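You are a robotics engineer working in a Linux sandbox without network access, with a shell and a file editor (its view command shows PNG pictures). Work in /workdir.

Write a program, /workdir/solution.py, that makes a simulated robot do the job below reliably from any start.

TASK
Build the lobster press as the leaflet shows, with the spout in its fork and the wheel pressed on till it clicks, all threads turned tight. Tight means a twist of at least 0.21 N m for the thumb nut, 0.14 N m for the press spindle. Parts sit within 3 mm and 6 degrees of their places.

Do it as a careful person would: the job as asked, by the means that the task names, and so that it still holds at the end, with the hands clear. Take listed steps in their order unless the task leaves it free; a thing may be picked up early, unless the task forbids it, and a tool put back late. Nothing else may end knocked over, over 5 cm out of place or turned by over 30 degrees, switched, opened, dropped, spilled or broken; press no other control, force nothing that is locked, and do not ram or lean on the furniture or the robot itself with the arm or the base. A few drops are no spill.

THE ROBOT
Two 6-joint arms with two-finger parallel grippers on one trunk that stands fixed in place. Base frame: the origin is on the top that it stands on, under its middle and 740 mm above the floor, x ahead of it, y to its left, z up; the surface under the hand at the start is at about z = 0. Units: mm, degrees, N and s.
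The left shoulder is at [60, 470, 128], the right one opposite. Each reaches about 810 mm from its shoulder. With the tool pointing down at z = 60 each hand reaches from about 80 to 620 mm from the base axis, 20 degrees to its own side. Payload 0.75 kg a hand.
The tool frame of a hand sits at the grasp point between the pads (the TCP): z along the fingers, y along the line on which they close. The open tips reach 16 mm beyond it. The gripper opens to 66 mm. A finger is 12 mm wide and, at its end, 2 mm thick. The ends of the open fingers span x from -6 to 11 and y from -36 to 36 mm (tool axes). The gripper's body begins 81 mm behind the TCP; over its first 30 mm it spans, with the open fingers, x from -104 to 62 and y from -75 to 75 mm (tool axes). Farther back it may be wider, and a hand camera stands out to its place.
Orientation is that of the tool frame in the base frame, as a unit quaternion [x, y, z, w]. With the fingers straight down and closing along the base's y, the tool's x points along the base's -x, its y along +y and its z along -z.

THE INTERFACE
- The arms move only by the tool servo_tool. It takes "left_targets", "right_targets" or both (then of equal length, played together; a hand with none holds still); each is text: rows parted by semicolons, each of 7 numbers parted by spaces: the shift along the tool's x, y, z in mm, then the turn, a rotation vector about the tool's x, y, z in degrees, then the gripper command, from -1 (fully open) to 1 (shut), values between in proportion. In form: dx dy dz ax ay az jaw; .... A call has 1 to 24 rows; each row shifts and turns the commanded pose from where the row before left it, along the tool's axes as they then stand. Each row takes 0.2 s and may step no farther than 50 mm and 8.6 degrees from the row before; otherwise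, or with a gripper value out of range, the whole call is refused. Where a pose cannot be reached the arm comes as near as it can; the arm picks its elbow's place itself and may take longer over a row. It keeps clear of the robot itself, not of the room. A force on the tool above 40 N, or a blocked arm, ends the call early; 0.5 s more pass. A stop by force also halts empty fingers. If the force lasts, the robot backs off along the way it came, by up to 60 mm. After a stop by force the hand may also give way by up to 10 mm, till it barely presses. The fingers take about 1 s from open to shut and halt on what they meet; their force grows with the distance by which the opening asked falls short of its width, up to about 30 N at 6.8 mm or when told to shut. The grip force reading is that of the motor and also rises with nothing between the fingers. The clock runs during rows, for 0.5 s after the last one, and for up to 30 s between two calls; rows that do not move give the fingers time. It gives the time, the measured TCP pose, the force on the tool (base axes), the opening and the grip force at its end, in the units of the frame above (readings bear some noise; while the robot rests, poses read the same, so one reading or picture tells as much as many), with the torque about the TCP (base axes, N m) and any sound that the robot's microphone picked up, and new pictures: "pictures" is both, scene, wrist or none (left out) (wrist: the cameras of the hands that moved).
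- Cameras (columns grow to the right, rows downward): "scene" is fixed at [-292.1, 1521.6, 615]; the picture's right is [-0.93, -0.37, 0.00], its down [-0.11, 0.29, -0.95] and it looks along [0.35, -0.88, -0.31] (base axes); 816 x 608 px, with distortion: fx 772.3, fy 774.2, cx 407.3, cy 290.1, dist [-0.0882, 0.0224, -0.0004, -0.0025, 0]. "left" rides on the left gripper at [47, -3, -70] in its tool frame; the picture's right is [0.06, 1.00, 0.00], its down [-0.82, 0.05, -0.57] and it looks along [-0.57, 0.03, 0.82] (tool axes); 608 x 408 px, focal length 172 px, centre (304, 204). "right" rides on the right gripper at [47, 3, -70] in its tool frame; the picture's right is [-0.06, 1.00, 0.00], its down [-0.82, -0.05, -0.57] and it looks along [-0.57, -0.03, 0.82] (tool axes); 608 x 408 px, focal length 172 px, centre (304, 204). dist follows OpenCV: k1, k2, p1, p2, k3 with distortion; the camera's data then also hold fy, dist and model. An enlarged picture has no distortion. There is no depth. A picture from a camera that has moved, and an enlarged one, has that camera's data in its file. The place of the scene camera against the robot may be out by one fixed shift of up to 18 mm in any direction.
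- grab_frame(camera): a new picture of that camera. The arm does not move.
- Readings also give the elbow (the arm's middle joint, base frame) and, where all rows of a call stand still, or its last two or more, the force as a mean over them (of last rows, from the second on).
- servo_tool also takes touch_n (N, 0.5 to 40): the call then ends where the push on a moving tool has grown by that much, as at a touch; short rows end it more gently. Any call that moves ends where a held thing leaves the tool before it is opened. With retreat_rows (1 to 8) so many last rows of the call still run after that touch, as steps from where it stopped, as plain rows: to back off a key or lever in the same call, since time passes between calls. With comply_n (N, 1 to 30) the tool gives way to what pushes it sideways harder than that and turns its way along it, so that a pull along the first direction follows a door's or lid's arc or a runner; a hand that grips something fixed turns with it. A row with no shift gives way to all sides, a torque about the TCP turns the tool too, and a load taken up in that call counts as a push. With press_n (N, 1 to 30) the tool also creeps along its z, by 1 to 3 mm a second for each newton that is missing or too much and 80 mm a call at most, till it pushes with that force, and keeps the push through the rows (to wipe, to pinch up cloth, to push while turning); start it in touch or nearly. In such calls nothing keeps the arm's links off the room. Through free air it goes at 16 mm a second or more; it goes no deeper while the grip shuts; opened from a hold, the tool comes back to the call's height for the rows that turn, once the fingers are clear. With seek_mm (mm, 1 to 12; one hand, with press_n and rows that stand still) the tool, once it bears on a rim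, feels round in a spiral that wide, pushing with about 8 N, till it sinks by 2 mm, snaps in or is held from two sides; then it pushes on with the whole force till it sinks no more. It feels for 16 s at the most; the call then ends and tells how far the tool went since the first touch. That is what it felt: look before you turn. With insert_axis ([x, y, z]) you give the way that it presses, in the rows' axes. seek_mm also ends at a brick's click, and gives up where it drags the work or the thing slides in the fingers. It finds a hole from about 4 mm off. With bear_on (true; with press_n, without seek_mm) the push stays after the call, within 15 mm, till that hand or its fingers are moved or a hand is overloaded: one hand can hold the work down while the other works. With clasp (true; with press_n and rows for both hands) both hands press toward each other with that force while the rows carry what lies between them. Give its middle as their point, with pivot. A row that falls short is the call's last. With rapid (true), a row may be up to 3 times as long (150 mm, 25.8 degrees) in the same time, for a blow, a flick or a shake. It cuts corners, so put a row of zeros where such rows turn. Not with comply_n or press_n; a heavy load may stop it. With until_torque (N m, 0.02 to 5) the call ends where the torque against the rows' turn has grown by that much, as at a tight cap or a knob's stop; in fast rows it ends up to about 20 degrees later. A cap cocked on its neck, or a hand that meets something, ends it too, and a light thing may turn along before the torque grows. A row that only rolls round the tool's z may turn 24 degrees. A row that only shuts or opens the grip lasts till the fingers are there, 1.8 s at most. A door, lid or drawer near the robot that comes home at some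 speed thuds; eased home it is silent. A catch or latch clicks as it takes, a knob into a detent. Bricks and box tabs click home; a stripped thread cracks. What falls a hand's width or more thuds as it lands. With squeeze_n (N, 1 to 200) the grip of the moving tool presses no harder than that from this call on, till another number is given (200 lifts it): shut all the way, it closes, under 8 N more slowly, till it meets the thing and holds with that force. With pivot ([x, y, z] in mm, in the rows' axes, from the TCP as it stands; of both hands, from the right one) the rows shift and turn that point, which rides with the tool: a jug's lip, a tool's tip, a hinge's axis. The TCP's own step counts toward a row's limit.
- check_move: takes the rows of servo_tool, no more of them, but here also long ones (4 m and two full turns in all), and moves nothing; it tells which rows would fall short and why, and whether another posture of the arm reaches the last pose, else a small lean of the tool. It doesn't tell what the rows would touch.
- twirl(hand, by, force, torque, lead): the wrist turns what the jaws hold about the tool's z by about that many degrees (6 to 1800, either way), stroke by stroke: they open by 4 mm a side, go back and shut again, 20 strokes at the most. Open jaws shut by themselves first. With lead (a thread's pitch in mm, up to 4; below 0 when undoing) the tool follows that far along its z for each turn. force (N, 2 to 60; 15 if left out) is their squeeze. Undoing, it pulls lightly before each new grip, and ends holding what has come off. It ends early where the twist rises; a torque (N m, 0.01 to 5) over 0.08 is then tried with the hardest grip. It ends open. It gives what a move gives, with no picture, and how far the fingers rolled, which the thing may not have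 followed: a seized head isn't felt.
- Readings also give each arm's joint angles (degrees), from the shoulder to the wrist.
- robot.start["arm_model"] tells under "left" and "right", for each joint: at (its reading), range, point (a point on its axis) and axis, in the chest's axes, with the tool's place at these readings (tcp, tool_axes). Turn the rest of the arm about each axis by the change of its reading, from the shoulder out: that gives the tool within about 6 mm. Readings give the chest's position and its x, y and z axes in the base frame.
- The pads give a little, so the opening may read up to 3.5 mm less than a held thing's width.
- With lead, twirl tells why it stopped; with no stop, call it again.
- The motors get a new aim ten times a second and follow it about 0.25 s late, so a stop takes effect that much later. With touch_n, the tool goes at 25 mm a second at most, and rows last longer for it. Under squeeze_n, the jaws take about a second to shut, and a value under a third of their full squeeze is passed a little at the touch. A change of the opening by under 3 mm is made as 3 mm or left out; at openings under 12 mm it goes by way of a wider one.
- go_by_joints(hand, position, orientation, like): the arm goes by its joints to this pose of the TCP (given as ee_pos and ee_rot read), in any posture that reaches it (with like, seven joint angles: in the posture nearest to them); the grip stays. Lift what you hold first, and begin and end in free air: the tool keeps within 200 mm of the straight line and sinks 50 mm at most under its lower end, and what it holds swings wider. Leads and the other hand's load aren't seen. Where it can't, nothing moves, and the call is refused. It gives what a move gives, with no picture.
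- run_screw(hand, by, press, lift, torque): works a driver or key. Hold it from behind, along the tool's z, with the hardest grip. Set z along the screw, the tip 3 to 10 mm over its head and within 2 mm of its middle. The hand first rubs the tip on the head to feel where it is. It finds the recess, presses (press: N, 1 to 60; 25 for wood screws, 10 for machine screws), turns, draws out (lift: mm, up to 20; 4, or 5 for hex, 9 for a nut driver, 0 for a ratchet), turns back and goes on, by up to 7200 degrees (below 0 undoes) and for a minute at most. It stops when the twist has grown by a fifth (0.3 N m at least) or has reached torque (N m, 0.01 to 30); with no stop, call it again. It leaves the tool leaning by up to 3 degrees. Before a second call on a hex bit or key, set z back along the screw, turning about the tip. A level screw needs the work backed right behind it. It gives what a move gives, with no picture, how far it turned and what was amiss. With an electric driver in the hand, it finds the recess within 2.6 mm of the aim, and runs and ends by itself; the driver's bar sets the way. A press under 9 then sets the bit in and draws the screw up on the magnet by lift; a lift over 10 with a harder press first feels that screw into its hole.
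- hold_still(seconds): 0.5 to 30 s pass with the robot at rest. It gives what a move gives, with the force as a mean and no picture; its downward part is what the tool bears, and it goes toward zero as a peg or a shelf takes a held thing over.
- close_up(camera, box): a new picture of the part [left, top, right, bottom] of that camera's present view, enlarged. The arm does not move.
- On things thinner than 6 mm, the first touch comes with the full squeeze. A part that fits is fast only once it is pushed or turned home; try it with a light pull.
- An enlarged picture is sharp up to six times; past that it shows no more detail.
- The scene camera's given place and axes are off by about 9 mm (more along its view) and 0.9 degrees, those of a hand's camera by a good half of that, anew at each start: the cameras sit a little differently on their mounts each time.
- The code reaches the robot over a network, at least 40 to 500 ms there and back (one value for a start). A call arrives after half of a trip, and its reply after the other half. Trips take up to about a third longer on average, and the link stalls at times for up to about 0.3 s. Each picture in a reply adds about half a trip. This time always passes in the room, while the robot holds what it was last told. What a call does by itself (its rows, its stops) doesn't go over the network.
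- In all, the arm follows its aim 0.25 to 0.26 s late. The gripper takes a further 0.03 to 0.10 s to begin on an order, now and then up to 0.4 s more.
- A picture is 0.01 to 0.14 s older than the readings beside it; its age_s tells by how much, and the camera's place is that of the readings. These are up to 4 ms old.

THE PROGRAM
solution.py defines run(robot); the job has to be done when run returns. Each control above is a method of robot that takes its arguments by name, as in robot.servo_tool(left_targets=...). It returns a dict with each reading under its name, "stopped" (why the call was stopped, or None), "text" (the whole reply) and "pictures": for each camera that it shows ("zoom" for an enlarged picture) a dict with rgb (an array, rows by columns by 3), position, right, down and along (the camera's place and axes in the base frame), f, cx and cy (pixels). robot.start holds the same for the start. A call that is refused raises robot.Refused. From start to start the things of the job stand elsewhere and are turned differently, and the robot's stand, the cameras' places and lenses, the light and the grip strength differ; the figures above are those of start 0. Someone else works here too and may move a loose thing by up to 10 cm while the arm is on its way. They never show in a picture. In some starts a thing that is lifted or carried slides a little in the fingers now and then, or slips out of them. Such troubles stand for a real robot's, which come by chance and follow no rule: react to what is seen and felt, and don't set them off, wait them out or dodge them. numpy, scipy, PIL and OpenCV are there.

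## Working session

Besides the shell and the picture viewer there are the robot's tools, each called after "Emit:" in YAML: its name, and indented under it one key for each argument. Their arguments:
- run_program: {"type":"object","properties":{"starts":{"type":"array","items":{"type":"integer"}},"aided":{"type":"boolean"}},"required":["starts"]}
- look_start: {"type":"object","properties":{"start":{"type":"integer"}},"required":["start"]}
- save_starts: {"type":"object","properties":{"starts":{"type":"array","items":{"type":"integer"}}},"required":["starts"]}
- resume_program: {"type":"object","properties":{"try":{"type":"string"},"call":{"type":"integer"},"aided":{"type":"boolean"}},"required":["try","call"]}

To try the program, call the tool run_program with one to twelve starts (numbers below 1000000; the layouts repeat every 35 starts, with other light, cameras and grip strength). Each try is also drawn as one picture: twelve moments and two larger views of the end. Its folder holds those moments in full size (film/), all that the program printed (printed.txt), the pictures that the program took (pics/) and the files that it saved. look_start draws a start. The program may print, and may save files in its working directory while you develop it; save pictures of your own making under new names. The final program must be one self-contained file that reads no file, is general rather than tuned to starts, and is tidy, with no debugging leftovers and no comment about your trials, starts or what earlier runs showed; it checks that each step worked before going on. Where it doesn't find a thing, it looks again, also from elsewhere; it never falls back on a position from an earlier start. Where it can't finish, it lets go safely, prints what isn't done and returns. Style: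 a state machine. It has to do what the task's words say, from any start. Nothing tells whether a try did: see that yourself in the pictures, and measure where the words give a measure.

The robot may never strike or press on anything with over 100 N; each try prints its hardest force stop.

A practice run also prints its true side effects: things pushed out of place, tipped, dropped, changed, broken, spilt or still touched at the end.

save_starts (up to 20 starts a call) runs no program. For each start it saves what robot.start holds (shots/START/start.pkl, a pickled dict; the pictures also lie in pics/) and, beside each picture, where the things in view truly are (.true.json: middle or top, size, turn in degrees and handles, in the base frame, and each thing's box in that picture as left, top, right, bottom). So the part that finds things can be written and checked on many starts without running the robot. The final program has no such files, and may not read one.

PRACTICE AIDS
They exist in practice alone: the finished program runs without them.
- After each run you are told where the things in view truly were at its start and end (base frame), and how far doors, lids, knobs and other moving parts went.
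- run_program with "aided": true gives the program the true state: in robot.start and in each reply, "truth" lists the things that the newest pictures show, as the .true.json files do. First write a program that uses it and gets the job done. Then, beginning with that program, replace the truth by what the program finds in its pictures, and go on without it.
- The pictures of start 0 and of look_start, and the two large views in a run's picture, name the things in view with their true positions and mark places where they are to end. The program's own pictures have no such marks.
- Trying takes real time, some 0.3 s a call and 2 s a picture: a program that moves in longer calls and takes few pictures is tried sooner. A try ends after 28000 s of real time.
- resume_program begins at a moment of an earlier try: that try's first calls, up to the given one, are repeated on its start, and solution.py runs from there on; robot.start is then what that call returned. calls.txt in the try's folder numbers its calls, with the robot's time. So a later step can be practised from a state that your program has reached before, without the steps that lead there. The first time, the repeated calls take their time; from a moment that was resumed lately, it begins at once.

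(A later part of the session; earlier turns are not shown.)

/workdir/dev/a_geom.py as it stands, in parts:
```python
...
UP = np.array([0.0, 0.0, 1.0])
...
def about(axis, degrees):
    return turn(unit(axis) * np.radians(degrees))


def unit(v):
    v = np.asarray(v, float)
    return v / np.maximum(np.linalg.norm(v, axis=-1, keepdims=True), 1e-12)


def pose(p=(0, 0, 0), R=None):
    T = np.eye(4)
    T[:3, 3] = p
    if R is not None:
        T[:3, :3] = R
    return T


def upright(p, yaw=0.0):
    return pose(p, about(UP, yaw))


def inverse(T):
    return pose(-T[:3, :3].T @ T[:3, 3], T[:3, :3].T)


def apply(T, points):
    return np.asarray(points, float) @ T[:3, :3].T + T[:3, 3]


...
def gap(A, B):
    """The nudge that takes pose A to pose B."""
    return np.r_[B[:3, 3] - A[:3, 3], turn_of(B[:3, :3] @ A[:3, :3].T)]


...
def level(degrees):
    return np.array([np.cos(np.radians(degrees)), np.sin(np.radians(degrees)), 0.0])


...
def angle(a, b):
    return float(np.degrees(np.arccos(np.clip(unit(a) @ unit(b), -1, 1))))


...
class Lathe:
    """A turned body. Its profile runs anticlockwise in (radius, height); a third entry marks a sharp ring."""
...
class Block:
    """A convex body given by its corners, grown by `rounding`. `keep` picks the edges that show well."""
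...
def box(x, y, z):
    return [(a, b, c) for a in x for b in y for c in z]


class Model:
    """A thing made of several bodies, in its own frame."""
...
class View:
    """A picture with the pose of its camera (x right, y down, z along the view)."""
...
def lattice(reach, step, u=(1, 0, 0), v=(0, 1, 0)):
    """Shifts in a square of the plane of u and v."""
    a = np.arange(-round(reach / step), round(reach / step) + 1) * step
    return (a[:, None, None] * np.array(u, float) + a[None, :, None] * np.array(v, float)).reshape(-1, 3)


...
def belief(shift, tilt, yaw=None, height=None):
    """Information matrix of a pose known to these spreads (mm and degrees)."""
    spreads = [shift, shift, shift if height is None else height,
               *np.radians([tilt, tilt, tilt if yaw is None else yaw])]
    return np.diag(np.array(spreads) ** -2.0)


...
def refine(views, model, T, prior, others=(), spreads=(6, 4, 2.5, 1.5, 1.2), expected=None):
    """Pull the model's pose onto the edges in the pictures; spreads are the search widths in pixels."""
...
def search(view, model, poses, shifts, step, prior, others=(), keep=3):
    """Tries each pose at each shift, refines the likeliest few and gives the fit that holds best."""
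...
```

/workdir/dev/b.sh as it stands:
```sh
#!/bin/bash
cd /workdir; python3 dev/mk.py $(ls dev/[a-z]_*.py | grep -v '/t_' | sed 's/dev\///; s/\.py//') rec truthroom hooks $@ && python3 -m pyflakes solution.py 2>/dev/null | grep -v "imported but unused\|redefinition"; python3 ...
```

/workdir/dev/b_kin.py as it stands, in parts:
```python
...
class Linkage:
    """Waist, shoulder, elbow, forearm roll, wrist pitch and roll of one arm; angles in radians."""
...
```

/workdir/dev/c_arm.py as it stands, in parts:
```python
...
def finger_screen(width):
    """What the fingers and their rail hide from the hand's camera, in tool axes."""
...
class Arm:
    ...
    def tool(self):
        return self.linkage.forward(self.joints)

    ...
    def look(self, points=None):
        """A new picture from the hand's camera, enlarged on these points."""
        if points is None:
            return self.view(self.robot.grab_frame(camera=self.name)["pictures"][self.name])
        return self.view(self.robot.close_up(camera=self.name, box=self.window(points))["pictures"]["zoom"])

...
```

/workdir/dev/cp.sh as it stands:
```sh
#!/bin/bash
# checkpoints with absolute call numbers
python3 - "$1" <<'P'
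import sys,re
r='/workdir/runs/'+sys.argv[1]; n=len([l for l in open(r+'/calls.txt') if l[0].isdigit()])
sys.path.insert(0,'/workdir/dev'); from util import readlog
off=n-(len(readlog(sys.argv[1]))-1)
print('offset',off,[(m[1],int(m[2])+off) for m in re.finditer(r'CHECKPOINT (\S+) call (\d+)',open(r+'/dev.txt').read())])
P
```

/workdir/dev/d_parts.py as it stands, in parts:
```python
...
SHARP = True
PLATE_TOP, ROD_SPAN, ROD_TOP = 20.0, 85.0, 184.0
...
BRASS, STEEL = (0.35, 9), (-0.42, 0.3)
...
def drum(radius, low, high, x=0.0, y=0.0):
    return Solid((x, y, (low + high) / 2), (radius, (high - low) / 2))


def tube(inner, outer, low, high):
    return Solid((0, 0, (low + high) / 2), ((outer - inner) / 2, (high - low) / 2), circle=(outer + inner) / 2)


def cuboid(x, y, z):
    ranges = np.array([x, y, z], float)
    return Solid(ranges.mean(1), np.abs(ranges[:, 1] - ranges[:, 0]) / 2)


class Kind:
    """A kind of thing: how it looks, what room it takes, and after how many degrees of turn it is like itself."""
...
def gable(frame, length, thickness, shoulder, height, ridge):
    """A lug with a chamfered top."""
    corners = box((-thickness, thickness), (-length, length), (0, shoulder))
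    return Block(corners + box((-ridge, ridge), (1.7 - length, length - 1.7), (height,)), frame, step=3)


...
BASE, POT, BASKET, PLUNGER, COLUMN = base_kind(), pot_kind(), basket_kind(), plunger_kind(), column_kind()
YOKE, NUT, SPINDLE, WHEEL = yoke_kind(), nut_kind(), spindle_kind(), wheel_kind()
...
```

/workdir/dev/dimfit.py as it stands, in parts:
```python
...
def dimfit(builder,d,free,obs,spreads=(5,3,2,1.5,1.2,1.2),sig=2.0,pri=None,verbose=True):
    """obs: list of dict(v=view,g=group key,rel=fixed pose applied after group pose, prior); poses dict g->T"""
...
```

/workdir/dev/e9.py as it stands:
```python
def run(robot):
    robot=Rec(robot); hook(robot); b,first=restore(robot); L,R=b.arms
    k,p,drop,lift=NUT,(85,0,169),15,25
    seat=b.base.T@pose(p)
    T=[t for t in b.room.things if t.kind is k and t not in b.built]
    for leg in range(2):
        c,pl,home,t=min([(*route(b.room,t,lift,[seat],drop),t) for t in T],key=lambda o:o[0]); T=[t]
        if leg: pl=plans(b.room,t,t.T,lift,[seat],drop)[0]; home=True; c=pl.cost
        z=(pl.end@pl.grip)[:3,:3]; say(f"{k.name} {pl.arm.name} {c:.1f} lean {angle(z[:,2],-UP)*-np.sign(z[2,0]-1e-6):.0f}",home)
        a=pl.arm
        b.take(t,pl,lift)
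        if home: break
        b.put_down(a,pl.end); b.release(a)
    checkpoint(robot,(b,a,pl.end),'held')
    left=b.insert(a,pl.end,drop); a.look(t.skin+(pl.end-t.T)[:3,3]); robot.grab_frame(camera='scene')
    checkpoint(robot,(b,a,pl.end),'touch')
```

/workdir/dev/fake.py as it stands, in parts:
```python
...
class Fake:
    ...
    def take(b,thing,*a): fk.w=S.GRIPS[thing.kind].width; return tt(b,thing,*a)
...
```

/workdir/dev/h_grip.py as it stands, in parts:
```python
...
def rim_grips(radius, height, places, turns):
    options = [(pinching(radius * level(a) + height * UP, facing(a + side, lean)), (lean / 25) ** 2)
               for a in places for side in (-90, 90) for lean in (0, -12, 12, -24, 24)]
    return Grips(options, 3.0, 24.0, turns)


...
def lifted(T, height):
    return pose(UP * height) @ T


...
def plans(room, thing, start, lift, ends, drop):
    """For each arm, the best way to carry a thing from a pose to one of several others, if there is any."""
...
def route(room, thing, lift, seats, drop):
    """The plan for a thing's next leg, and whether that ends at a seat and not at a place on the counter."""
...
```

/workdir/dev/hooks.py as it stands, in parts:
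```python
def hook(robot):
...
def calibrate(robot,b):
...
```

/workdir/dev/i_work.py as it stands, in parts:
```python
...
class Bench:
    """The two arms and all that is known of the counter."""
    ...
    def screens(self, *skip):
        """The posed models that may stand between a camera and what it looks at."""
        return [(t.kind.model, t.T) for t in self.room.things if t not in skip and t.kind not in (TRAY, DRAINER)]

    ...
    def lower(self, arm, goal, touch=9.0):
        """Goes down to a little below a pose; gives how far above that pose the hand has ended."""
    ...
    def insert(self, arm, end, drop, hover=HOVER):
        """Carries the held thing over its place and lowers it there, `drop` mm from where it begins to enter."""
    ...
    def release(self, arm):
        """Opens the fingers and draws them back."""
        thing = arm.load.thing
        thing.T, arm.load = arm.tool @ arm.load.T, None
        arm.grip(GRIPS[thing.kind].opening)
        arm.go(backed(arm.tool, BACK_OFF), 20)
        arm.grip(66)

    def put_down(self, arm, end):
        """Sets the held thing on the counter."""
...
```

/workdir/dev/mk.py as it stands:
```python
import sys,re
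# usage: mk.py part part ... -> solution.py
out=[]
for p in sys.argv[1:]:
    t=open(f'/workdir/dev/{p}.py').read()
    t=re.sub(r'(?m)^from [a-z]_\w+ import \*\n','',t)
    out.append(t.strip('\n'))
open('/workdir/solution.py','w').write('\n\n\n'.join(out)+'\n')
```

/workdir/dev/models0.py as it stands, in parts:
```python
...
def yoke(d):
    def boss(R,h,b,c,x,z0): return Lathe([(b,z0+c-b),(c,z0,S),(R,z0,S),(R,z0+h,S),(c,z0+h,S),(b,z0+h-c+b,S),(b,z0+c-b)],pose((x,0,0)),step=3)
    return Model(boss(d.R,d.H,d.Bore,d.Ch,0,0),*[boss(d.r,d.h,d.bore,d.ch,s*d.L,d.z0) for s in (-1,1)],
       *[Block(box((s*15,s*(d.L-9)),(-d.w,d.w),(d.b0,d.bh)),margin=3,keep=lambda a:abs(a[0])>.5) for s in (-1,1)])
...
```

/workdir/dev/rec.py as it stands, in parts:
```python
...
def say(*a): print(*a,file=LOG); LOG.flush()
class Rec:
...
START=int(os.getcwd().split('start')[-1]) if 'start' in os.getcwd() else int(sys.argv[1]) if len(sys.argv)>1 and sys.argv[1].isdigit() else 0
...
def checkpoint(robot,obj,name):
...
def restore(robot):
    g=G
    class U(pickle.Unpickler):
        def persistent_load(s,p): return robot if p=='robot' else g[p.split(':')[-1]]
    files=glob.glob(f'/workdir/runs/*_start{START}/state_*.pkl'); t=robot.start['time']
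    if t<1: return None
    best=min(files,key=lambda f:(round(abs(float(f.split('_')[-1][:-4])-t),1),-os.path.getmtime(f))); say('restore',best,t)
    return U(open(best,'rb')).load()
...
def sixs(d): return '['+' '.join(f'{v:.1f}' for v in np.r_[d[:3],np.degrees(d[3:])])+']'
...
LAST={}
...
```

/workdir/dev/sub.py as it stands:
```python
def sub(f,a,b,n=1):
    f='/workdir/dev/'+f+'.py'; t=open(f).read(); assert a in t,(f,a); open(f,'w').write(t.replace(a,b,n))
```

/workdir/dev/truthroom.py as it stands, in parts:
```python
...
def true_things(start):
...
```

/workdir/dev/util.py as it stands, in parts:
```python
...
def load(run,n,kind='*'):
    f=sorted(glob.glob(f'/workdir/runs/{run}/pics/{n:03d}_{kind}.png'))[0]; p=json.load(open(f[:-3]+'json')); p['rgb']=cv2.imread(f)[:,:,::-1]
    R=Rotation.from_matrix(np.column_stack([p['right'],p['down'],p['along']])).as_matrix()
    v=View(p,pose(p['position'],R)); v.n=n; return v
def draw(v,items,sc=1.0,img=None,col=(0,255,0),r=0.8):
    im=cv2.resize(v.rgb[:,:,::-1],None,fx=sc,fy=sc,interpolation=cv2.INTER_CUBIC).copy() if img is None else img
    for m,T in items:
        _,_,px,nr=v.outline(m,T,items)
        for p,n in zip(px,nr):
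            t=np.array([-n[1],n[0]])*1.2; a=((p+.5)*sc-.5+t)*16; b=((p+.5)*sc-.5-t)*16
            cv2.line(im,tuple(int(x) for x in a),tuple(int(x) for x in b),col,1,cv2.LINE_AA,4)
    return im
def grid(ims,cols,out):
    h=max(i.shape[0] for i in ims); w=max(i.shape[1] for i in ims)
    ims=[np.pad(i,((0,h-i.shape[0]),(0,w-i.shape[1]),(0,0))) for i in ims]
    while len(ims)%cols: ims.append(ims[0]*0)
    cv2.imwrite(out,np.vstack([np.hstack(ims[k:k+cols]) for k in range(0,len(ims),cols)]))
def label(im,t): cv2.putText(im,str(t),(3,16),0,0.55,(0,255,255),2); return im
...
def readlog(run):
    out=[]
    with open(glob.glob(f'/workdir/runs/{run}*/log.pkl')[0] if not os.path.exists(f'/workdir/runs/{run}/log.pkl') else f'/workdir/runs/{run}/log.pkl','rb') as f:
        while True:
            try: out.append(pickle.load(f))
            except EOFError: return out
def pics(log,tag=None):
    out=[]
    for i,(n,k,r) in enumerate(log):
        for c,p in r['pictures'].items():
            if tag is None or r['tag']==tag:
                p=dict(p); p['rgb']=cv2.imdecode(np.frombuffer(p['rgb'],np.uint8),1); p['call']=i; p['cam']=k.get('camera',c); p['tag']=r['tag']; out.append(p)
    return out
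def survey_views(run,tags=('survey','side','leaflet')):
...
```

Emit:
resume_program:
  try: "020_start19"
  call: 216

```text
start 19: the program crashed; ended at 351 s after 19 calls; force stops 0; side effects: none; picture: runs/022_start19/film.png
truly, at the start (base frame, mm): press base middle [370.0, 83.0, 92.0], turned 169.0 degrees; juice pot middle [295.0, 391.0, 35.0], turned -90.0 degrees; shell basket middle [263.0, 274.0, 46.0], turned -90.0 degrees; plunger middle [421.0, 396.0, 25.0], turned -90.0 degrees; column middle [453.0, -125.0, 72.0], turned -90.0 degrees; column middle [453.0, -200.0, 72.0], turned -90.0 degrees; yoke middle [368.0, -200.0, 25.0], turned -90.0 degrees; thumb nut middle [282.0, -190.0, 18.0], turned 0.0 degrees; thumb nut middle [299.0, -339.0, 14.0], turned 74.0 degrees; press spindle middle [396.0, -65.0, 17.0], turned 74.0 degrees; hand wheel middle [401.0, 278.0, 19.0], turned -90.0 degrees; peg drainer middle [363.0, -200.0, 17.0], turned -90.0 degrees; pot tray middle [333.0, 336.0, 8.0], turned -90.0 degrees; lobster press leaflet middle [621.0, 85.0, 133.0], turned -91.0 degrees
truly, at the end (base frame, mm): press base middle [370.0, 83.0, 92.0], turned 169.0 degrees; juice pot middle [371.0, 85.0, 53.0], turned 169.0 degrees; shell basket middle [371.0, 81.0, 68.0], turned -157.0 degrees; plunger middle [370.0, 81.0, 111.0], turned 169.0 degrees; column middle [287.0, 98.0, 90.0], turned 33.0 degrees; column middle [453.0, 67.0, 90.0], turned 9.0 degrees; yoke middle [370.0, 82.0, 168.0], turned 169.0 degrees; thumb nut middle [263.0, -20.0, 14.0], turned -165.0 degrees; thumb nut middle [299.0, -339.0, 14.0], turned 74.0 degrees; press spindle middle [396.0, -65.0, 17.0], turned 73.0 degrees; hand wheel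 middle [401.0, 278.0, 19.0], turned -90.0 degrees; peg drainer middle [363.0, -200.0, 17.0], turned -90.0 degrees; pot tray middle [333.0, 336.0, 8.0], turned -90.0 degrees; napkin middle [310.0, 641.0, 16.0], its own corners [[349.0, 653.0, 1.0], [399.0, 598.0, 15.0], [298.0, 469.0, 1.0], [214.0, 746.0, 1.0]], 37% lying open; lobster press leaflet middle [621.0, 85.0, 133.0], turned -91.0 degrees
Traceback (most recent call last):
  File "solution.py", line 1617, in run
    if leg: pl=plans(b.room,t,t.T,lift,[seat],drop)[0]; home=True; c=pl.cost
               ~~~~~~~~~~~~~~~~~~~~~~~~~~~~~~~~~~~~^^^
IndexError: list index out of range
```

```bash
cd /workdir && python3 - <<'E'
import sys; sys.path.insert(0,'/workdir/dev')
from util import *
ims=[cv2.imread(f'/workdir/runs/021_start19/fit/{n:03d}.jpg') for n in (3,10,19,32)]
grid([cv2.resize(i[:,100:520],None,fx=1.3,fy=1.3,interpolation=cv2.INTER_CUBIC) for i in ims],2,'/workdir/v/a.png')
E
```

```text
(no output)
```

View /workdir/v/a.png

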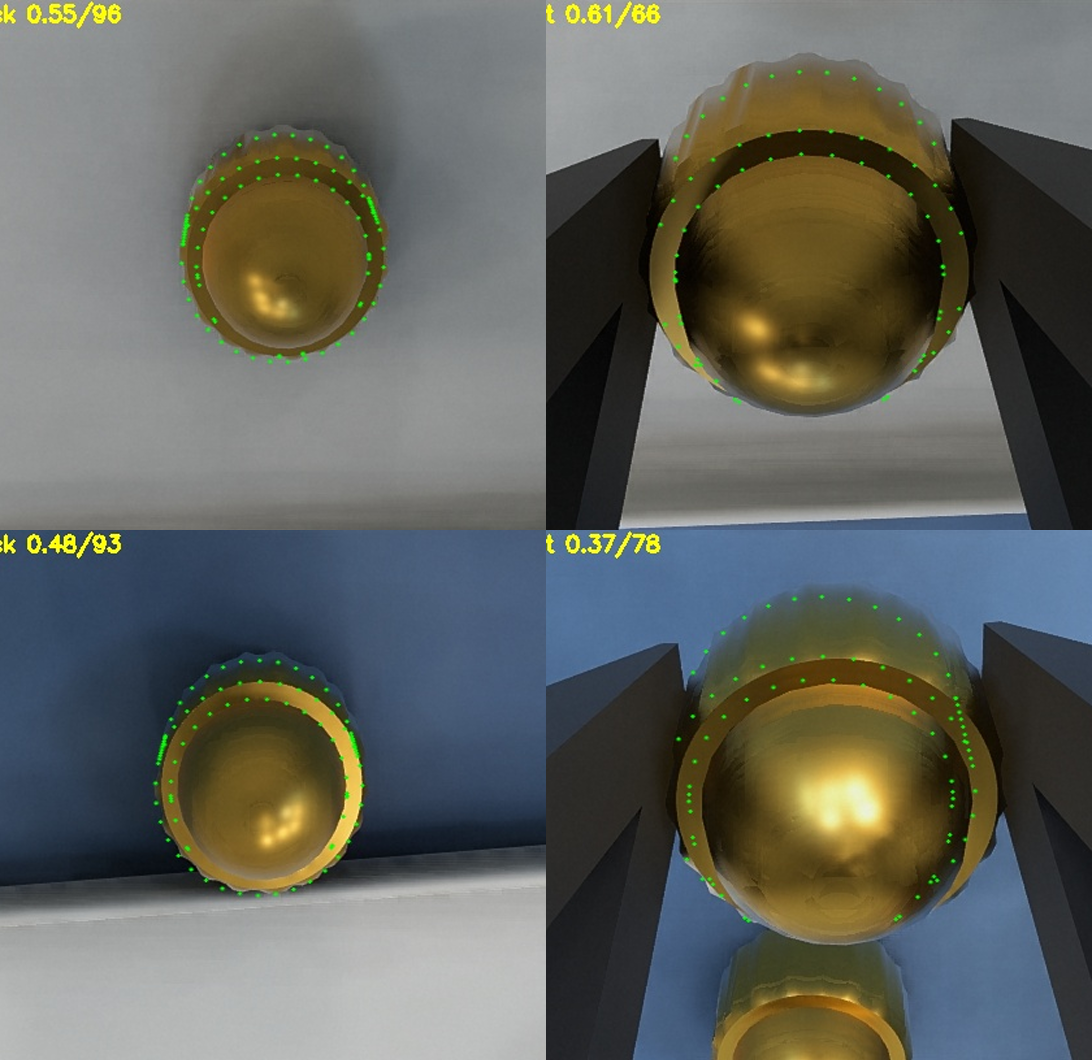

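```bash
cd /workdir && python3 - <<'E'
import sys; sys.path.insert(0,'dev')
from sub import sub
sub('a_geom','''class Wire:''','''class Dome(Lathe):
    """The upper half of an ellipsoid that stands at a height."""

    def __init__(self, radius, rise, height):
        arc = np.linspace(0, np.pi / 2, 10)
        super().__init__(list(zip(0.98 * radius * np.cos(arc), height + 0.98 * rise * np.sin(arc))), outline=False)
        self.axes, self.centre = np.array([radius, radius, rise]), height * UP

    def edges(self, eye):
        e = (eye - self.centre) / self.axes
        u = unit(np.cross(e, UP) + 1e-9)
        phi = np.arange(36)[:, None] * np.pi / 18
        rim = e / (e @ e) + np.sqrt(max(1 - 1 / (e @ e), 0)) * (np.cos(phi) * u + np.sin(phi) * np.cross(unit(e), u))
        normals = unit(rim / self.axes)
        return self.centre + rim * self.axes, normals, normals


class Wire:''')
E
cat > dev/df.py <<'E'
import sys; sys.path.insert(0,'/workdir/dev')
from dimfit import *
from d_parts import *
def fitted(runs,kind=None,names=None):
    out=[]
    for run in runs:
        log=readlog(run); f=open(f'/workdir/runs/{run}/fits.pkl','rb')
        while True:
            try: d=pickle.load(f)
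            except EOFError: break
            if (kind is None or d['kind']==kind) and (names is None or d['name'] in names):
                p=pics([log[d['n']]])[0]; v=View(p,d['camera']); v.screens=[(finger_screen(d['width']),d['tool'])]; v.d=d; v.run=run; out.append(v)
    return out
def go(builder,d,free,views,prior,sc=.75,cols=3,show=9,spreads=(8,5,3,2,1.5,1.2,1.2)):
    poses={i:v.d['T'] for i,v in enumerate(views)}; obs=[dict(v=v,g=i) for i,v in enumerate(views)]
    d,poses=dimfit(builder,d,free,(obs,poses),spreads=spreads,pri=prior); m=builder(d,None)
    sel=np.linspace(0,len(views)-1,min(show,len(views))).astype(int)
    grid([label(draw(views[i],[(m,poses[i])],sc),f"{views[i].run[:3]} {views[i].d['n']}") for i in sel],cols,'/workdir/v/a.png')
    return d,poses
class N:
    def __init__(s,d): s.__dict__.update(d)
E
python3 - <<'E'
import sys; sys.path.insert(0,'/workdir/dev')
from df import *
def nut(d,k):
    d=N(d); return Model(Lathe([(0,0),(d.R,0,1),(d.R,d.h-1),(d.R2,d.h-.999),(d.R2,d.h,1),(d.r,d.h,1),(0,d.h)],step=2.5),Dome(d.r,d.H-d.h,d.h))
V=[v for v in fitted(['020_start19','021_start19','022_start19'],'nut') if v.d['name']!='run']
d,P=go(nut,dict(R=13.7,R2=13.3,h=16.,r=11.3,H=28.),['R2','h','r','H'],V,belief(3,1.5),spreads=(14,10,8,5,3,2,1.5,1.2))
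for i,v in enumerate(V): print(v.d['n'],v.d['name'],P[i][:3,3],angle(P[i][:3,2],UP),apply(inverse(v.d['tool']),P[i][:3,3]))
E
```

```text
R2=13.22(0.04) h=15.77(0.26) r=11.12(0.04) H=26.93(0.30)
share 0.87/107 0.94/97 0.81/97 0.89/107 0.77/86 0.78/86 0.79/107 0.34/86 0.79/94 0.93/106 0.76/85 0.78/85
84 recheck [ 284.35 -193.38    3.72] 1.2610556468833594 [ 0.46 -1.72 88.25]
93 inspect [ 286.23 -194.02   26.51] 6.311056429823537 [-1.97 -1.27 18.34]
96 inspect [293.19  98.29 220.59] 7.282902223487212 [-0.8  -0.25 18.76]
3 recheck [ 284.65 -192.51    2.85] 1.3942962860715644 [-0.12  3.27 90.22]
10 inspect [ 284.25 -191.15   27.34] 0.329633041469714 [ 0.2   0.02 19.98]
12 inspect [271.12 -22.6   39.55] 0.6832227795993328 [ 0.24  0.01 19.98]
19 recheck [ 298.96 -341.26   -2.42] 0.24190997861054503 [ 7.12 -0.26 92.68]
30 inspect [ 297.85 -340.49   21.17] 0.9857669769978523 [-2.64 -1.75 21.74]
32 inspect [210.49   0.27  32.85] 1.4965448844270952 [-1.25 -0.11 18.38]
3 recheck [ 284.39 -192.54    2.45] 0.5554258543948535 [-0.98  4.   90.14]
12 inspect [ 284.64 -192.52   26.33] 0.2405318231502408 [ 0.12 -0.02 20.3 ]
14 inspect [268.23 -20.66  40.06] 0.6018271975627877 [ 0.08  0.02 20.33]
```

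View /workdir/v/a.png

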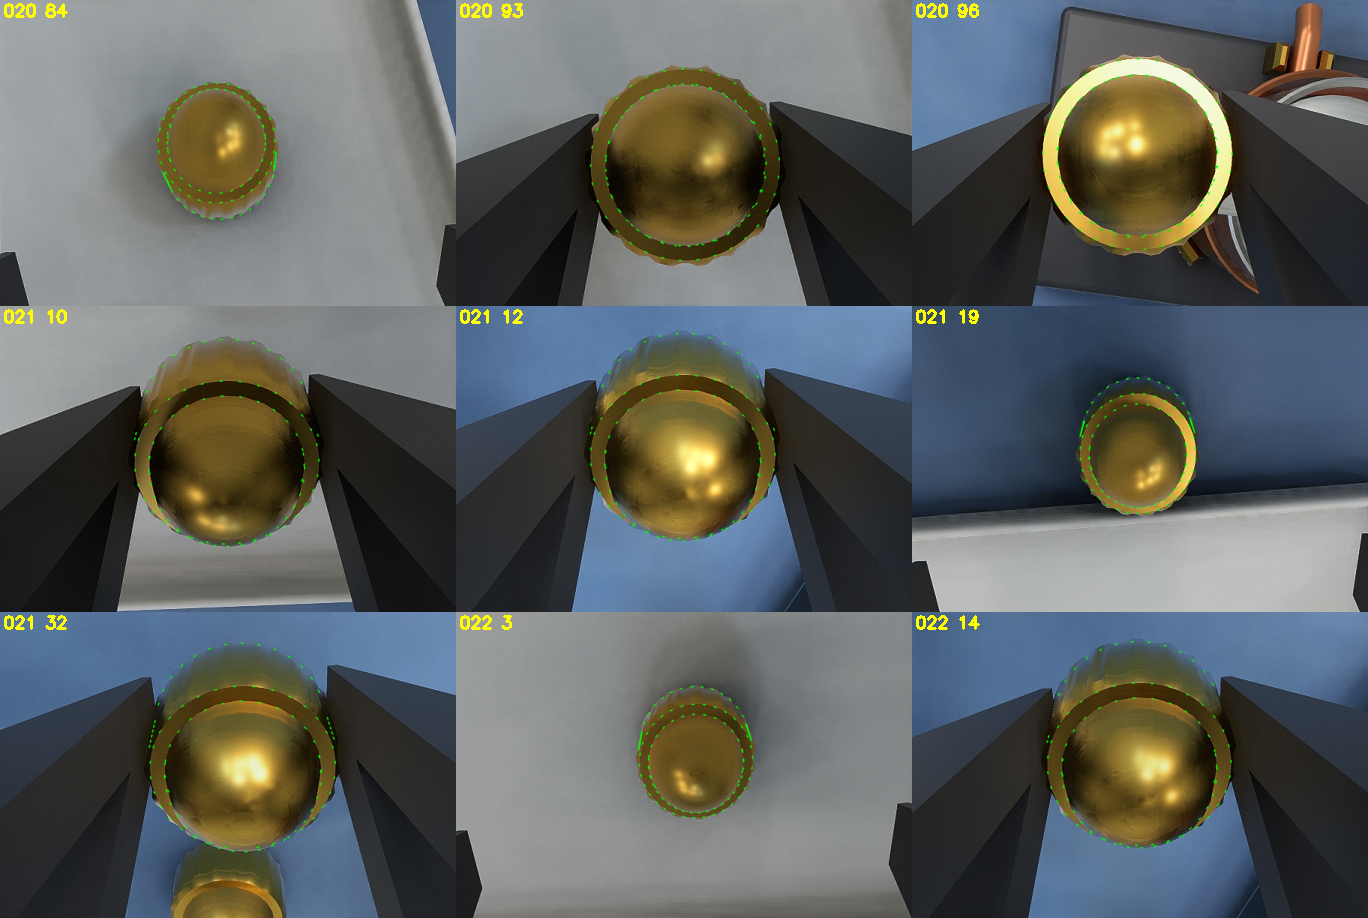

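```bash
cd /workdir && python3 - <<'E'
import sys; sys.path.insert(0,'/workdir/dev')
from df import *
def base(d,k):
    d=N(d); P=22
    plate=Block(box((d.bev-d.hx,d.hx-d.bev),(d.bev-d.hy,d.hy-d.bev),(d.b0,P-d.bev)),step=6,margin=3,rounding=d.bev)
    lugs=[gable(upright(level(a)*d.lr+UP*P,a),d.ll,d.lt,d.lh,d.lg,2) for a in (d.a1,180-d.a1,180+d.a2,-d.a2)]
    fork=[gable(pose((x,-d.fy,P)),d.fl,d.ft,d.fh,d.fg,1.3) for x in (-d.fx,d.fx)]
    rod=[(d.rr,P,1),(d.rr,d.thr,1),(d.rr,d.top-d.tiph),(d.tipr,d.top,1),(0,d.top)]
    return Model(plate,*lugs,*fork,*(Lathe(rod,pose((x,0,0))) for x in (-85,85)))
V=[]
for s in (2,10,12,14,19,23,26):
    vs,B,arms=survey_views(f'012_start{s}',('cal',))
    for v in vs[1::2]:
        v.d=dict(T=refine([v],BASE.model,B,belief(3,.7),spreads=(4,2.5,1.5)).T@pose((0,0,-2)),n=v.call); v.run=str(s); V.append(v)
D=dict(bev=3.,hx=109.5,hy=65.5,b0=6.,lr=50.8,ll=8.,lt=3.65,lh=7.,lg=10.3,a1=45.,a2=38.,fx=10.5,fy=56.,fl=6.,ft=3.,fh=17.,fg=20.,rr=3.9,thr=172.,top=186.,tiph=2.4,tipr=2.9)
d,P=go(base,D,list(D),V,belief(3,.7),sc=1.1,cols=2,show=4,spreads=(3,2,1.5,1.2,1.2))
E
```

```text
bev=4.83(0.17) hx=109.38(0.06) hy=65.34(0.06) b0=7.91(0.16) lr=50.74(0.02) ll=8.01(0.02) lt=3.78(0.02) lh=6.46(0.07) lg=10.03(0.07) a1=45.00(0.04) a2=37.97(0.04) fx=10.50(0.03) fy=55.95(0.05) fl=5.94(0.04) ft=2.91(0.03) fh=16.30(0.12) fg=20.03(0.16) rr=3.91(0.01) thr=171.16(0.12) top=183.99(0.11) tiph=2.07(0.36) tipr=2.95(0.03)
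share 0.84/523 0.87/505 0.81/455 0.89/515 0.85/493 0.91/465 0.83/494 0.84/491 0.87/483 0.94/485 0.94/509 0.91/433 0.85/510 0.88/514 0.83/442 0.92/511 0.90/495 0.83/427 0.90/531 0.86/466 0.94/489 0.92/514 0.82/449 0.89/538 0.92/509 0.89/502 0.92/500 0.95/486 0.93/502 0.89/429
```

View /workdir/v/a.png

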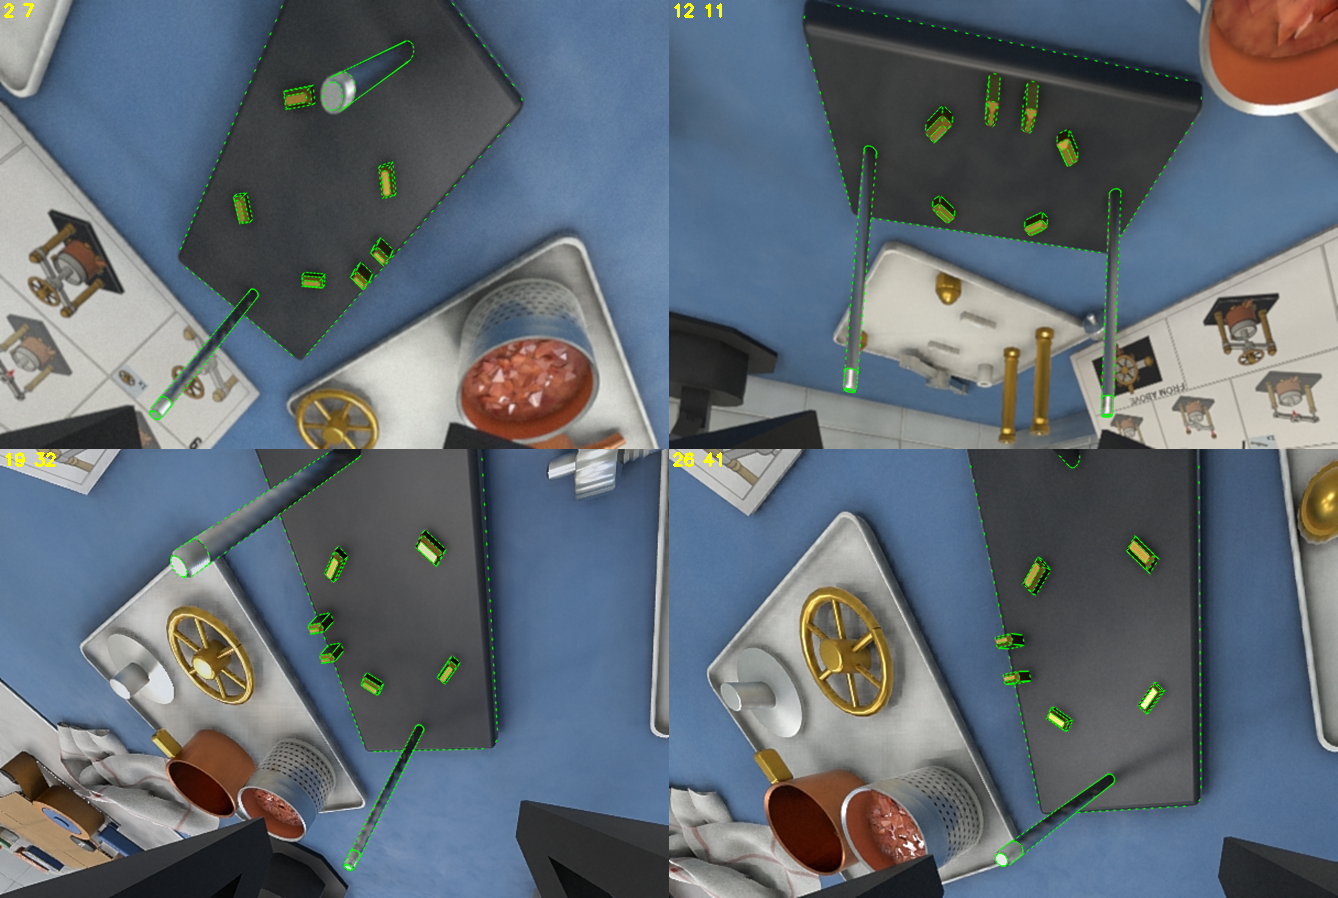

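```bash
cd /workdir && python3 - <<'E'
import sys; sys.path.insert(0,'/workdir/dev')
from df import *
R13=['013_start0','013_start5','013_start19']
def pot(d,k):
    d=N(d)
    body=Lathe([(0,0),(46,0,1),(46,d.h,1),(d.r,d.h,1),(d.r,d.fl,1),(0,d.fl)])
    handle=Block(box((2-d.hx,d.hx-2),(47.5,d.hy-2),(d.hz0+2,d.hz1-2)),margin=1,step=2.5,rounding=2)
    spout=Lathe([(d.sr,46),(d.sr,d.sl),(0,d.sl)],pose((0,0,d.sz),about((1,0,0),90+d.sa)))
    return Model(body,handle,spout)
V=[v for v in fitted(R13,'pot') if not (v.run=='013_start0' and v.d['name']!='recheck')]
D=dict(h=62.,r=43.1,fl=4.,hx=5.7,hy=73.,hz0=42.8,hz1=59.6,sr=5.7,sz=16.,sl=80.,sa=0.)
d,P=go(pot,D,[k for k in D if k not in('sl','sa')],V,belief(3,1.5),sc=.75,show=6)
a=cv2.imread('/workdir/v/a.png')
def plunger(d,k):
    d=N(d); return Model(Lathe([(0,0),(37,0,1),(37,d.t,1),(d.r,d.t2,1),(d.r,d.h-d.c),(d.r-d.c,d.h,1),(0,d.h)]))
V=fitted(R13,'plunger'); D=dict(t=4.,t2=8.,r=11.,h=42.,c=1.)
d,P=go(plunger,D,list(D),V,belief(3,1.5),sc=.75,show=3)
cv2.imwrite('/workdir/v/a.png',np.vstack([a,cv2.imread('/workdir/v/a.png')]))
E
```

```text
h=60.97(0.60) r=42.97(0.03) fl=4.95(0.59) hx=6.46(0.09) hy=74.33(0.44) hz0=41.58(0.83) hz1=58.37(0.78) sr=5.74(0.07) sz=14.03(0.88)
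share 0.88/255 0.78/253 0.84/173 0.82/174 0.85/255 0.91/256 0.76/152 0.79/151 0.83/253
t=3.92(0.71) t2=7.00(0.74) r=10.99(0.04) h=40.30(0.74) c=0.64(0.05)
share 0.88/126 0.83/88 0.94/127 0.92/123 0.92/87 0.91/87 0.95/123
```

View /workdir/v/a.png

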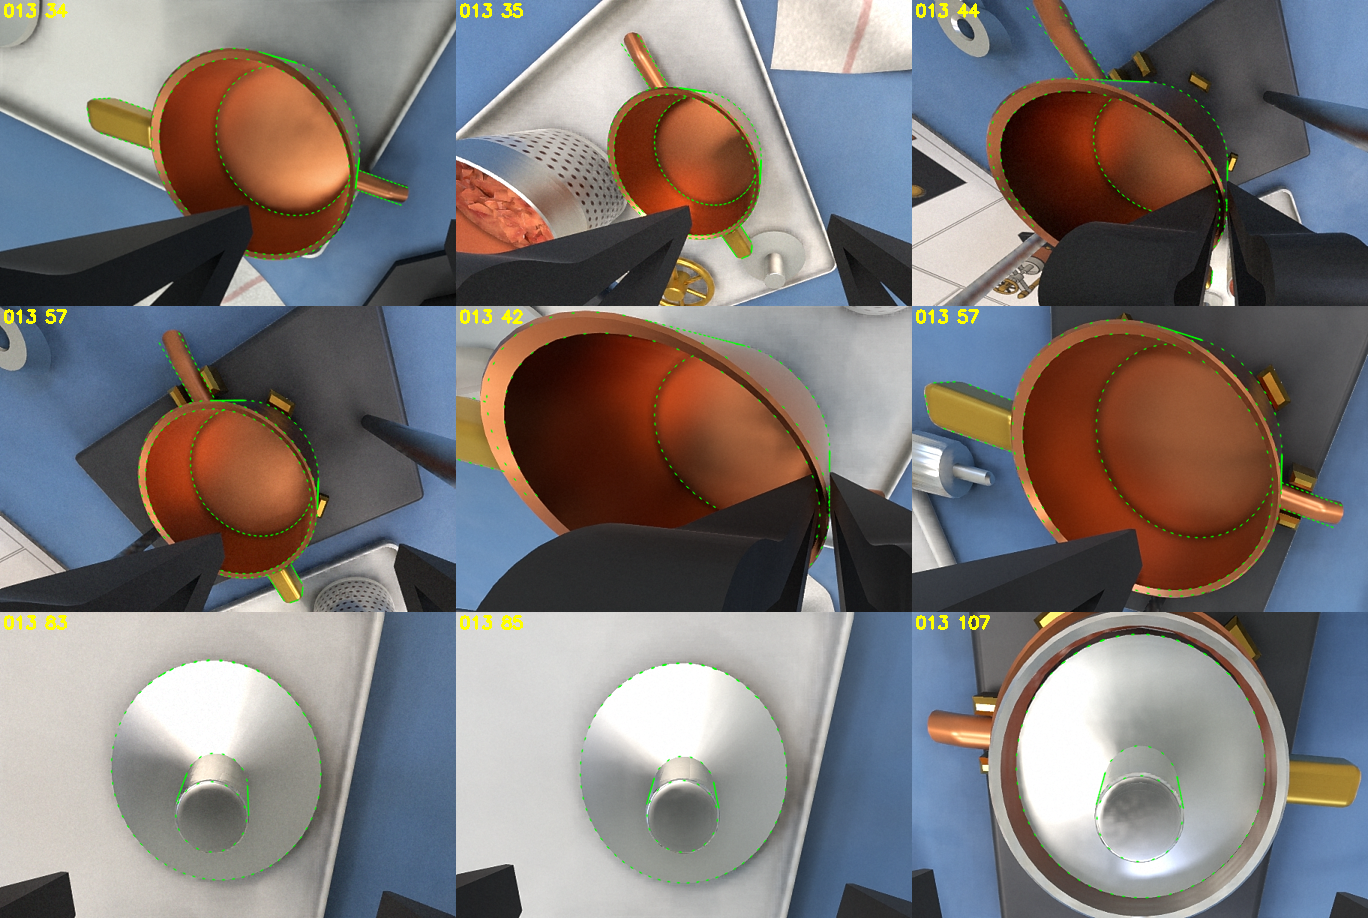

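```bash
cd /workdir && python3 - <<'E'
import sys; sys.path.insert(0,'dev')
from sub import sub
sub('d_parts','PLATE_TOP, ROD_SPAN, ROD_TOP = 20.0, 85.0, 184.0','PLATE_TOP, ROD_SPAN, ROD_TOP = 22.0, 85.0, 184.0')
sub('d_parts','box((-106.5, 106.5), (-62.5, 62.5), (4, PLATE_TOP - 3)), step=6, margin=3, rounding=3)','box((-104.6, 104.6), (-60.5, 60.5), (7.9, PLATE_TOP - 4.8)), step=6, margin=2, rounding=4.8)')
sub('d_parts','50.8 + UP * PLATE_TOP, a), 8, 3.65, 7, 10.3, 2)','50.75 + UP * PLATE_TOP, a), 8, 3.8, 6.5, 10, 2)')
sub('d_parts','6, 3, 17, 20, 1.3)','6, 2.9, 16.3, 20, 1.3)')
sub('d_parts','(3.9, 170, SHARP), (3.9, ROD_TOP - 2.4)','(3.9, 171.2, SHARP), (3.9, ROD_TOP - 2)')
sub('d_parts','tube(47, 56, 0, 31), cuboid((-14, 14), (-62, -50), (0, 40))','tube(47, 56, 0, 32), cuboid((-14, 14), (-62, -50), (0, 42))')
sub('d_parts','(43.1, 62, SHARP), (43.1, 3), (0, 3)','(43, 62, SHARP), (43, 4), (0, 4)')
sub('d_parts','box((-3.7, 3.7), (44, 71), (44.8, 57.6))','box((-4.4, 4.4), (47.5, 72), (44.5, 57.3))')
sub('d_parts','pose((0, 0, 16), about((1, 0, 0), 90))','pose((0, 0, 15), about((1, 0, 0), 90))')
sub('d_parts','(11, 8, SHARP), (11, 41.6, SHARP), (0, 41.6)','(11, 7.6, SHARP), (11, 41), (10.4, 41.6, SHARP), (0, 41.6)')
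sub('d_parts','''    dome = [(11.6 * np.cos(a), 14 + 14 * np.sin(a)) for a in np.radians(np.arange(10, 91, 10))]
    body = Lathe([(0, 0), (13.6, 0, SHARP), (13.6, 14, SHARP), (11.6, 14, SHARP), *dome], step=2.5)
    return Kind("nut", [body], [drum(14, 0, 14), drum(11, 14, 28)], BRASS, weight=1.0)''',
'''    body = Lathe([(0, 0), (13.7, 0, SHARP), (13.7, 15), (13.2, 15), (13.2, 16, SHARP), (11.15, 16, SHARP), (0, 16)],
                 step=2.5)
    return Kind("nut", [body, Dome(11.15, 11.3, 16)], [drum(14, 0, 16), drum(10, 16, 27.5)], BRASS, weight=1.0)''')
sub('f_calib','(x, -56, 38)','(x, -56, 40)')
sub('h_grip','rim_grips(40, 69,','rim_grips(40, 75,')
sub('i_work','''        for _ in range(4):
            before = arm.tool[2, 3]
            stop = arm.go(lifted(goal, -2.5), 12, free=False, touch_n=touch)
            left = arm.tool[2, 3] - goal[2, 3]
            if not stop or left < 1.5 or before - arm.tool[2, 3] < 1.5:
                break
        return left''','''        for _ in range(10):
            before = arm.tool[2, 3]
            stop = arm.go(lifted(goal, -2.5), 12, free=False, touch_n=touch)
            left = arm.tool[2, 3] - goal[2, 3]
            if left < 1.0 or before - arm.tool[2, 3] < 1.0:
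                break
        return left''')
sub('i_work','''        return self.lower(arm, goal)
''','''        if drop > 40 and self.lower(arm, lifted(goal, drop - 8)) < 4:
            self.lower(arm, lifted(goal, 8), 20.0)
        return self.lower(arm, goal)
''')
E
cat > dev/e7.py <<'E'
STEPS=[(POT,(0,0,22),12,40),(BASKET,(0,0,26),58,30),(PLUNGER,(0,0,90),20,25),(COLUMN,(85,0,22),162,50),(COLUMN,(-85,0,22),162,50),(YOKE,(0,0,157),27,30),(NUT,(85,0,171),13,25)]
def run(robot):
    robot=Rec(robot); hook(robot); st=restore(robot)
    if st is None:
        b=Bench(robot); calibrate(robot,b); first=0
        for t in true_things(START):
            if t.kind is not BASE: b.room.things.append(t)
    else: b,first=st
    L,R=b.arms
    for i,(k,p,drop,lift) in list(enumerate(STEPS))[first:]:
      T=[t for t in b.room.things if t.kind is k and t not in b.built]
      for leg in range(2):
        checkpoint(robot,(b,i),k.name); robot.tag=k.name
        seat=b.base.T@pose(p)
        if k is NUT: seat=min([b.base.T@pose((x,0,171)) for x in (85,-85)],key=lambda S:min(np.linalg.norm(S[:3,3]-a.linkage.shoulder) for a in b.arms))
        c,pl,home,t=min([(*route(b.room,t,lift,[seat],drop),t) for t in T],key=lambda o:o[0]); T=[t]
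        if leg: pl=plans(b.room,t,t.T,lift,[seat],drop)[0]; home=True; c=pl.cost
        z=(pl.end@pl.grip)[:3,:3]; say(f"{k.name} {pl.arm.name} {c:.1f} lean {angle(z[:,2],-UP)*-np.sign(z[2,0]-1e-6):.0f}",home)
        a=pl.arm
        b.take(t,pl,lift)
        if k is NUT and home: checkpoint(robot,(b,a,pl.end),'held')
        if home: b.insert(a,pl.end,drop,15 if k is COLUMN else 40)
        else: b.put_down(a,pl.end)
        if k is NUT and home: a.look(t.skin+(pl.end-t.T)[:3,3]); checkpoint(robot,(b,a,pl.end),'touch'); return
        b.release(a)
        v=a.look(t.skin); fit=search(v,k.model,[t.T],lattice(6,1.5),1.5,belief(4,2,4,3),b.screens(t)); t.T=fit.T
        say(f'  #{robot.n} placed {fit.share:.2f}',sixs(gap(pl.end,t.T)),LAST['tr'](t))
        if home: b.built.append(t); break
E
dev/b.sh e7;  python3 dev/fake.py 8 | grep -v "settle\|#\|CHECK" | tail -12
```

```text
Traceback (most recent call last):
  File "/workdir/dev/fake.py", line 34, in <module>
    S.run(fk); print(open('dev.txt').read())
    ~~~~~^^^^
  File "/workdir/solution.py", line 1645, in run
    if leg: pl=plans(b.room,t,t.T,lift,[seat],drop)[0]; home=True; c=pl.cost
               ~~~~~~~~~~~~~~~~~~~~~~~~~~~~~~~~~~~~^^^
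IndexError: list index out of range
```

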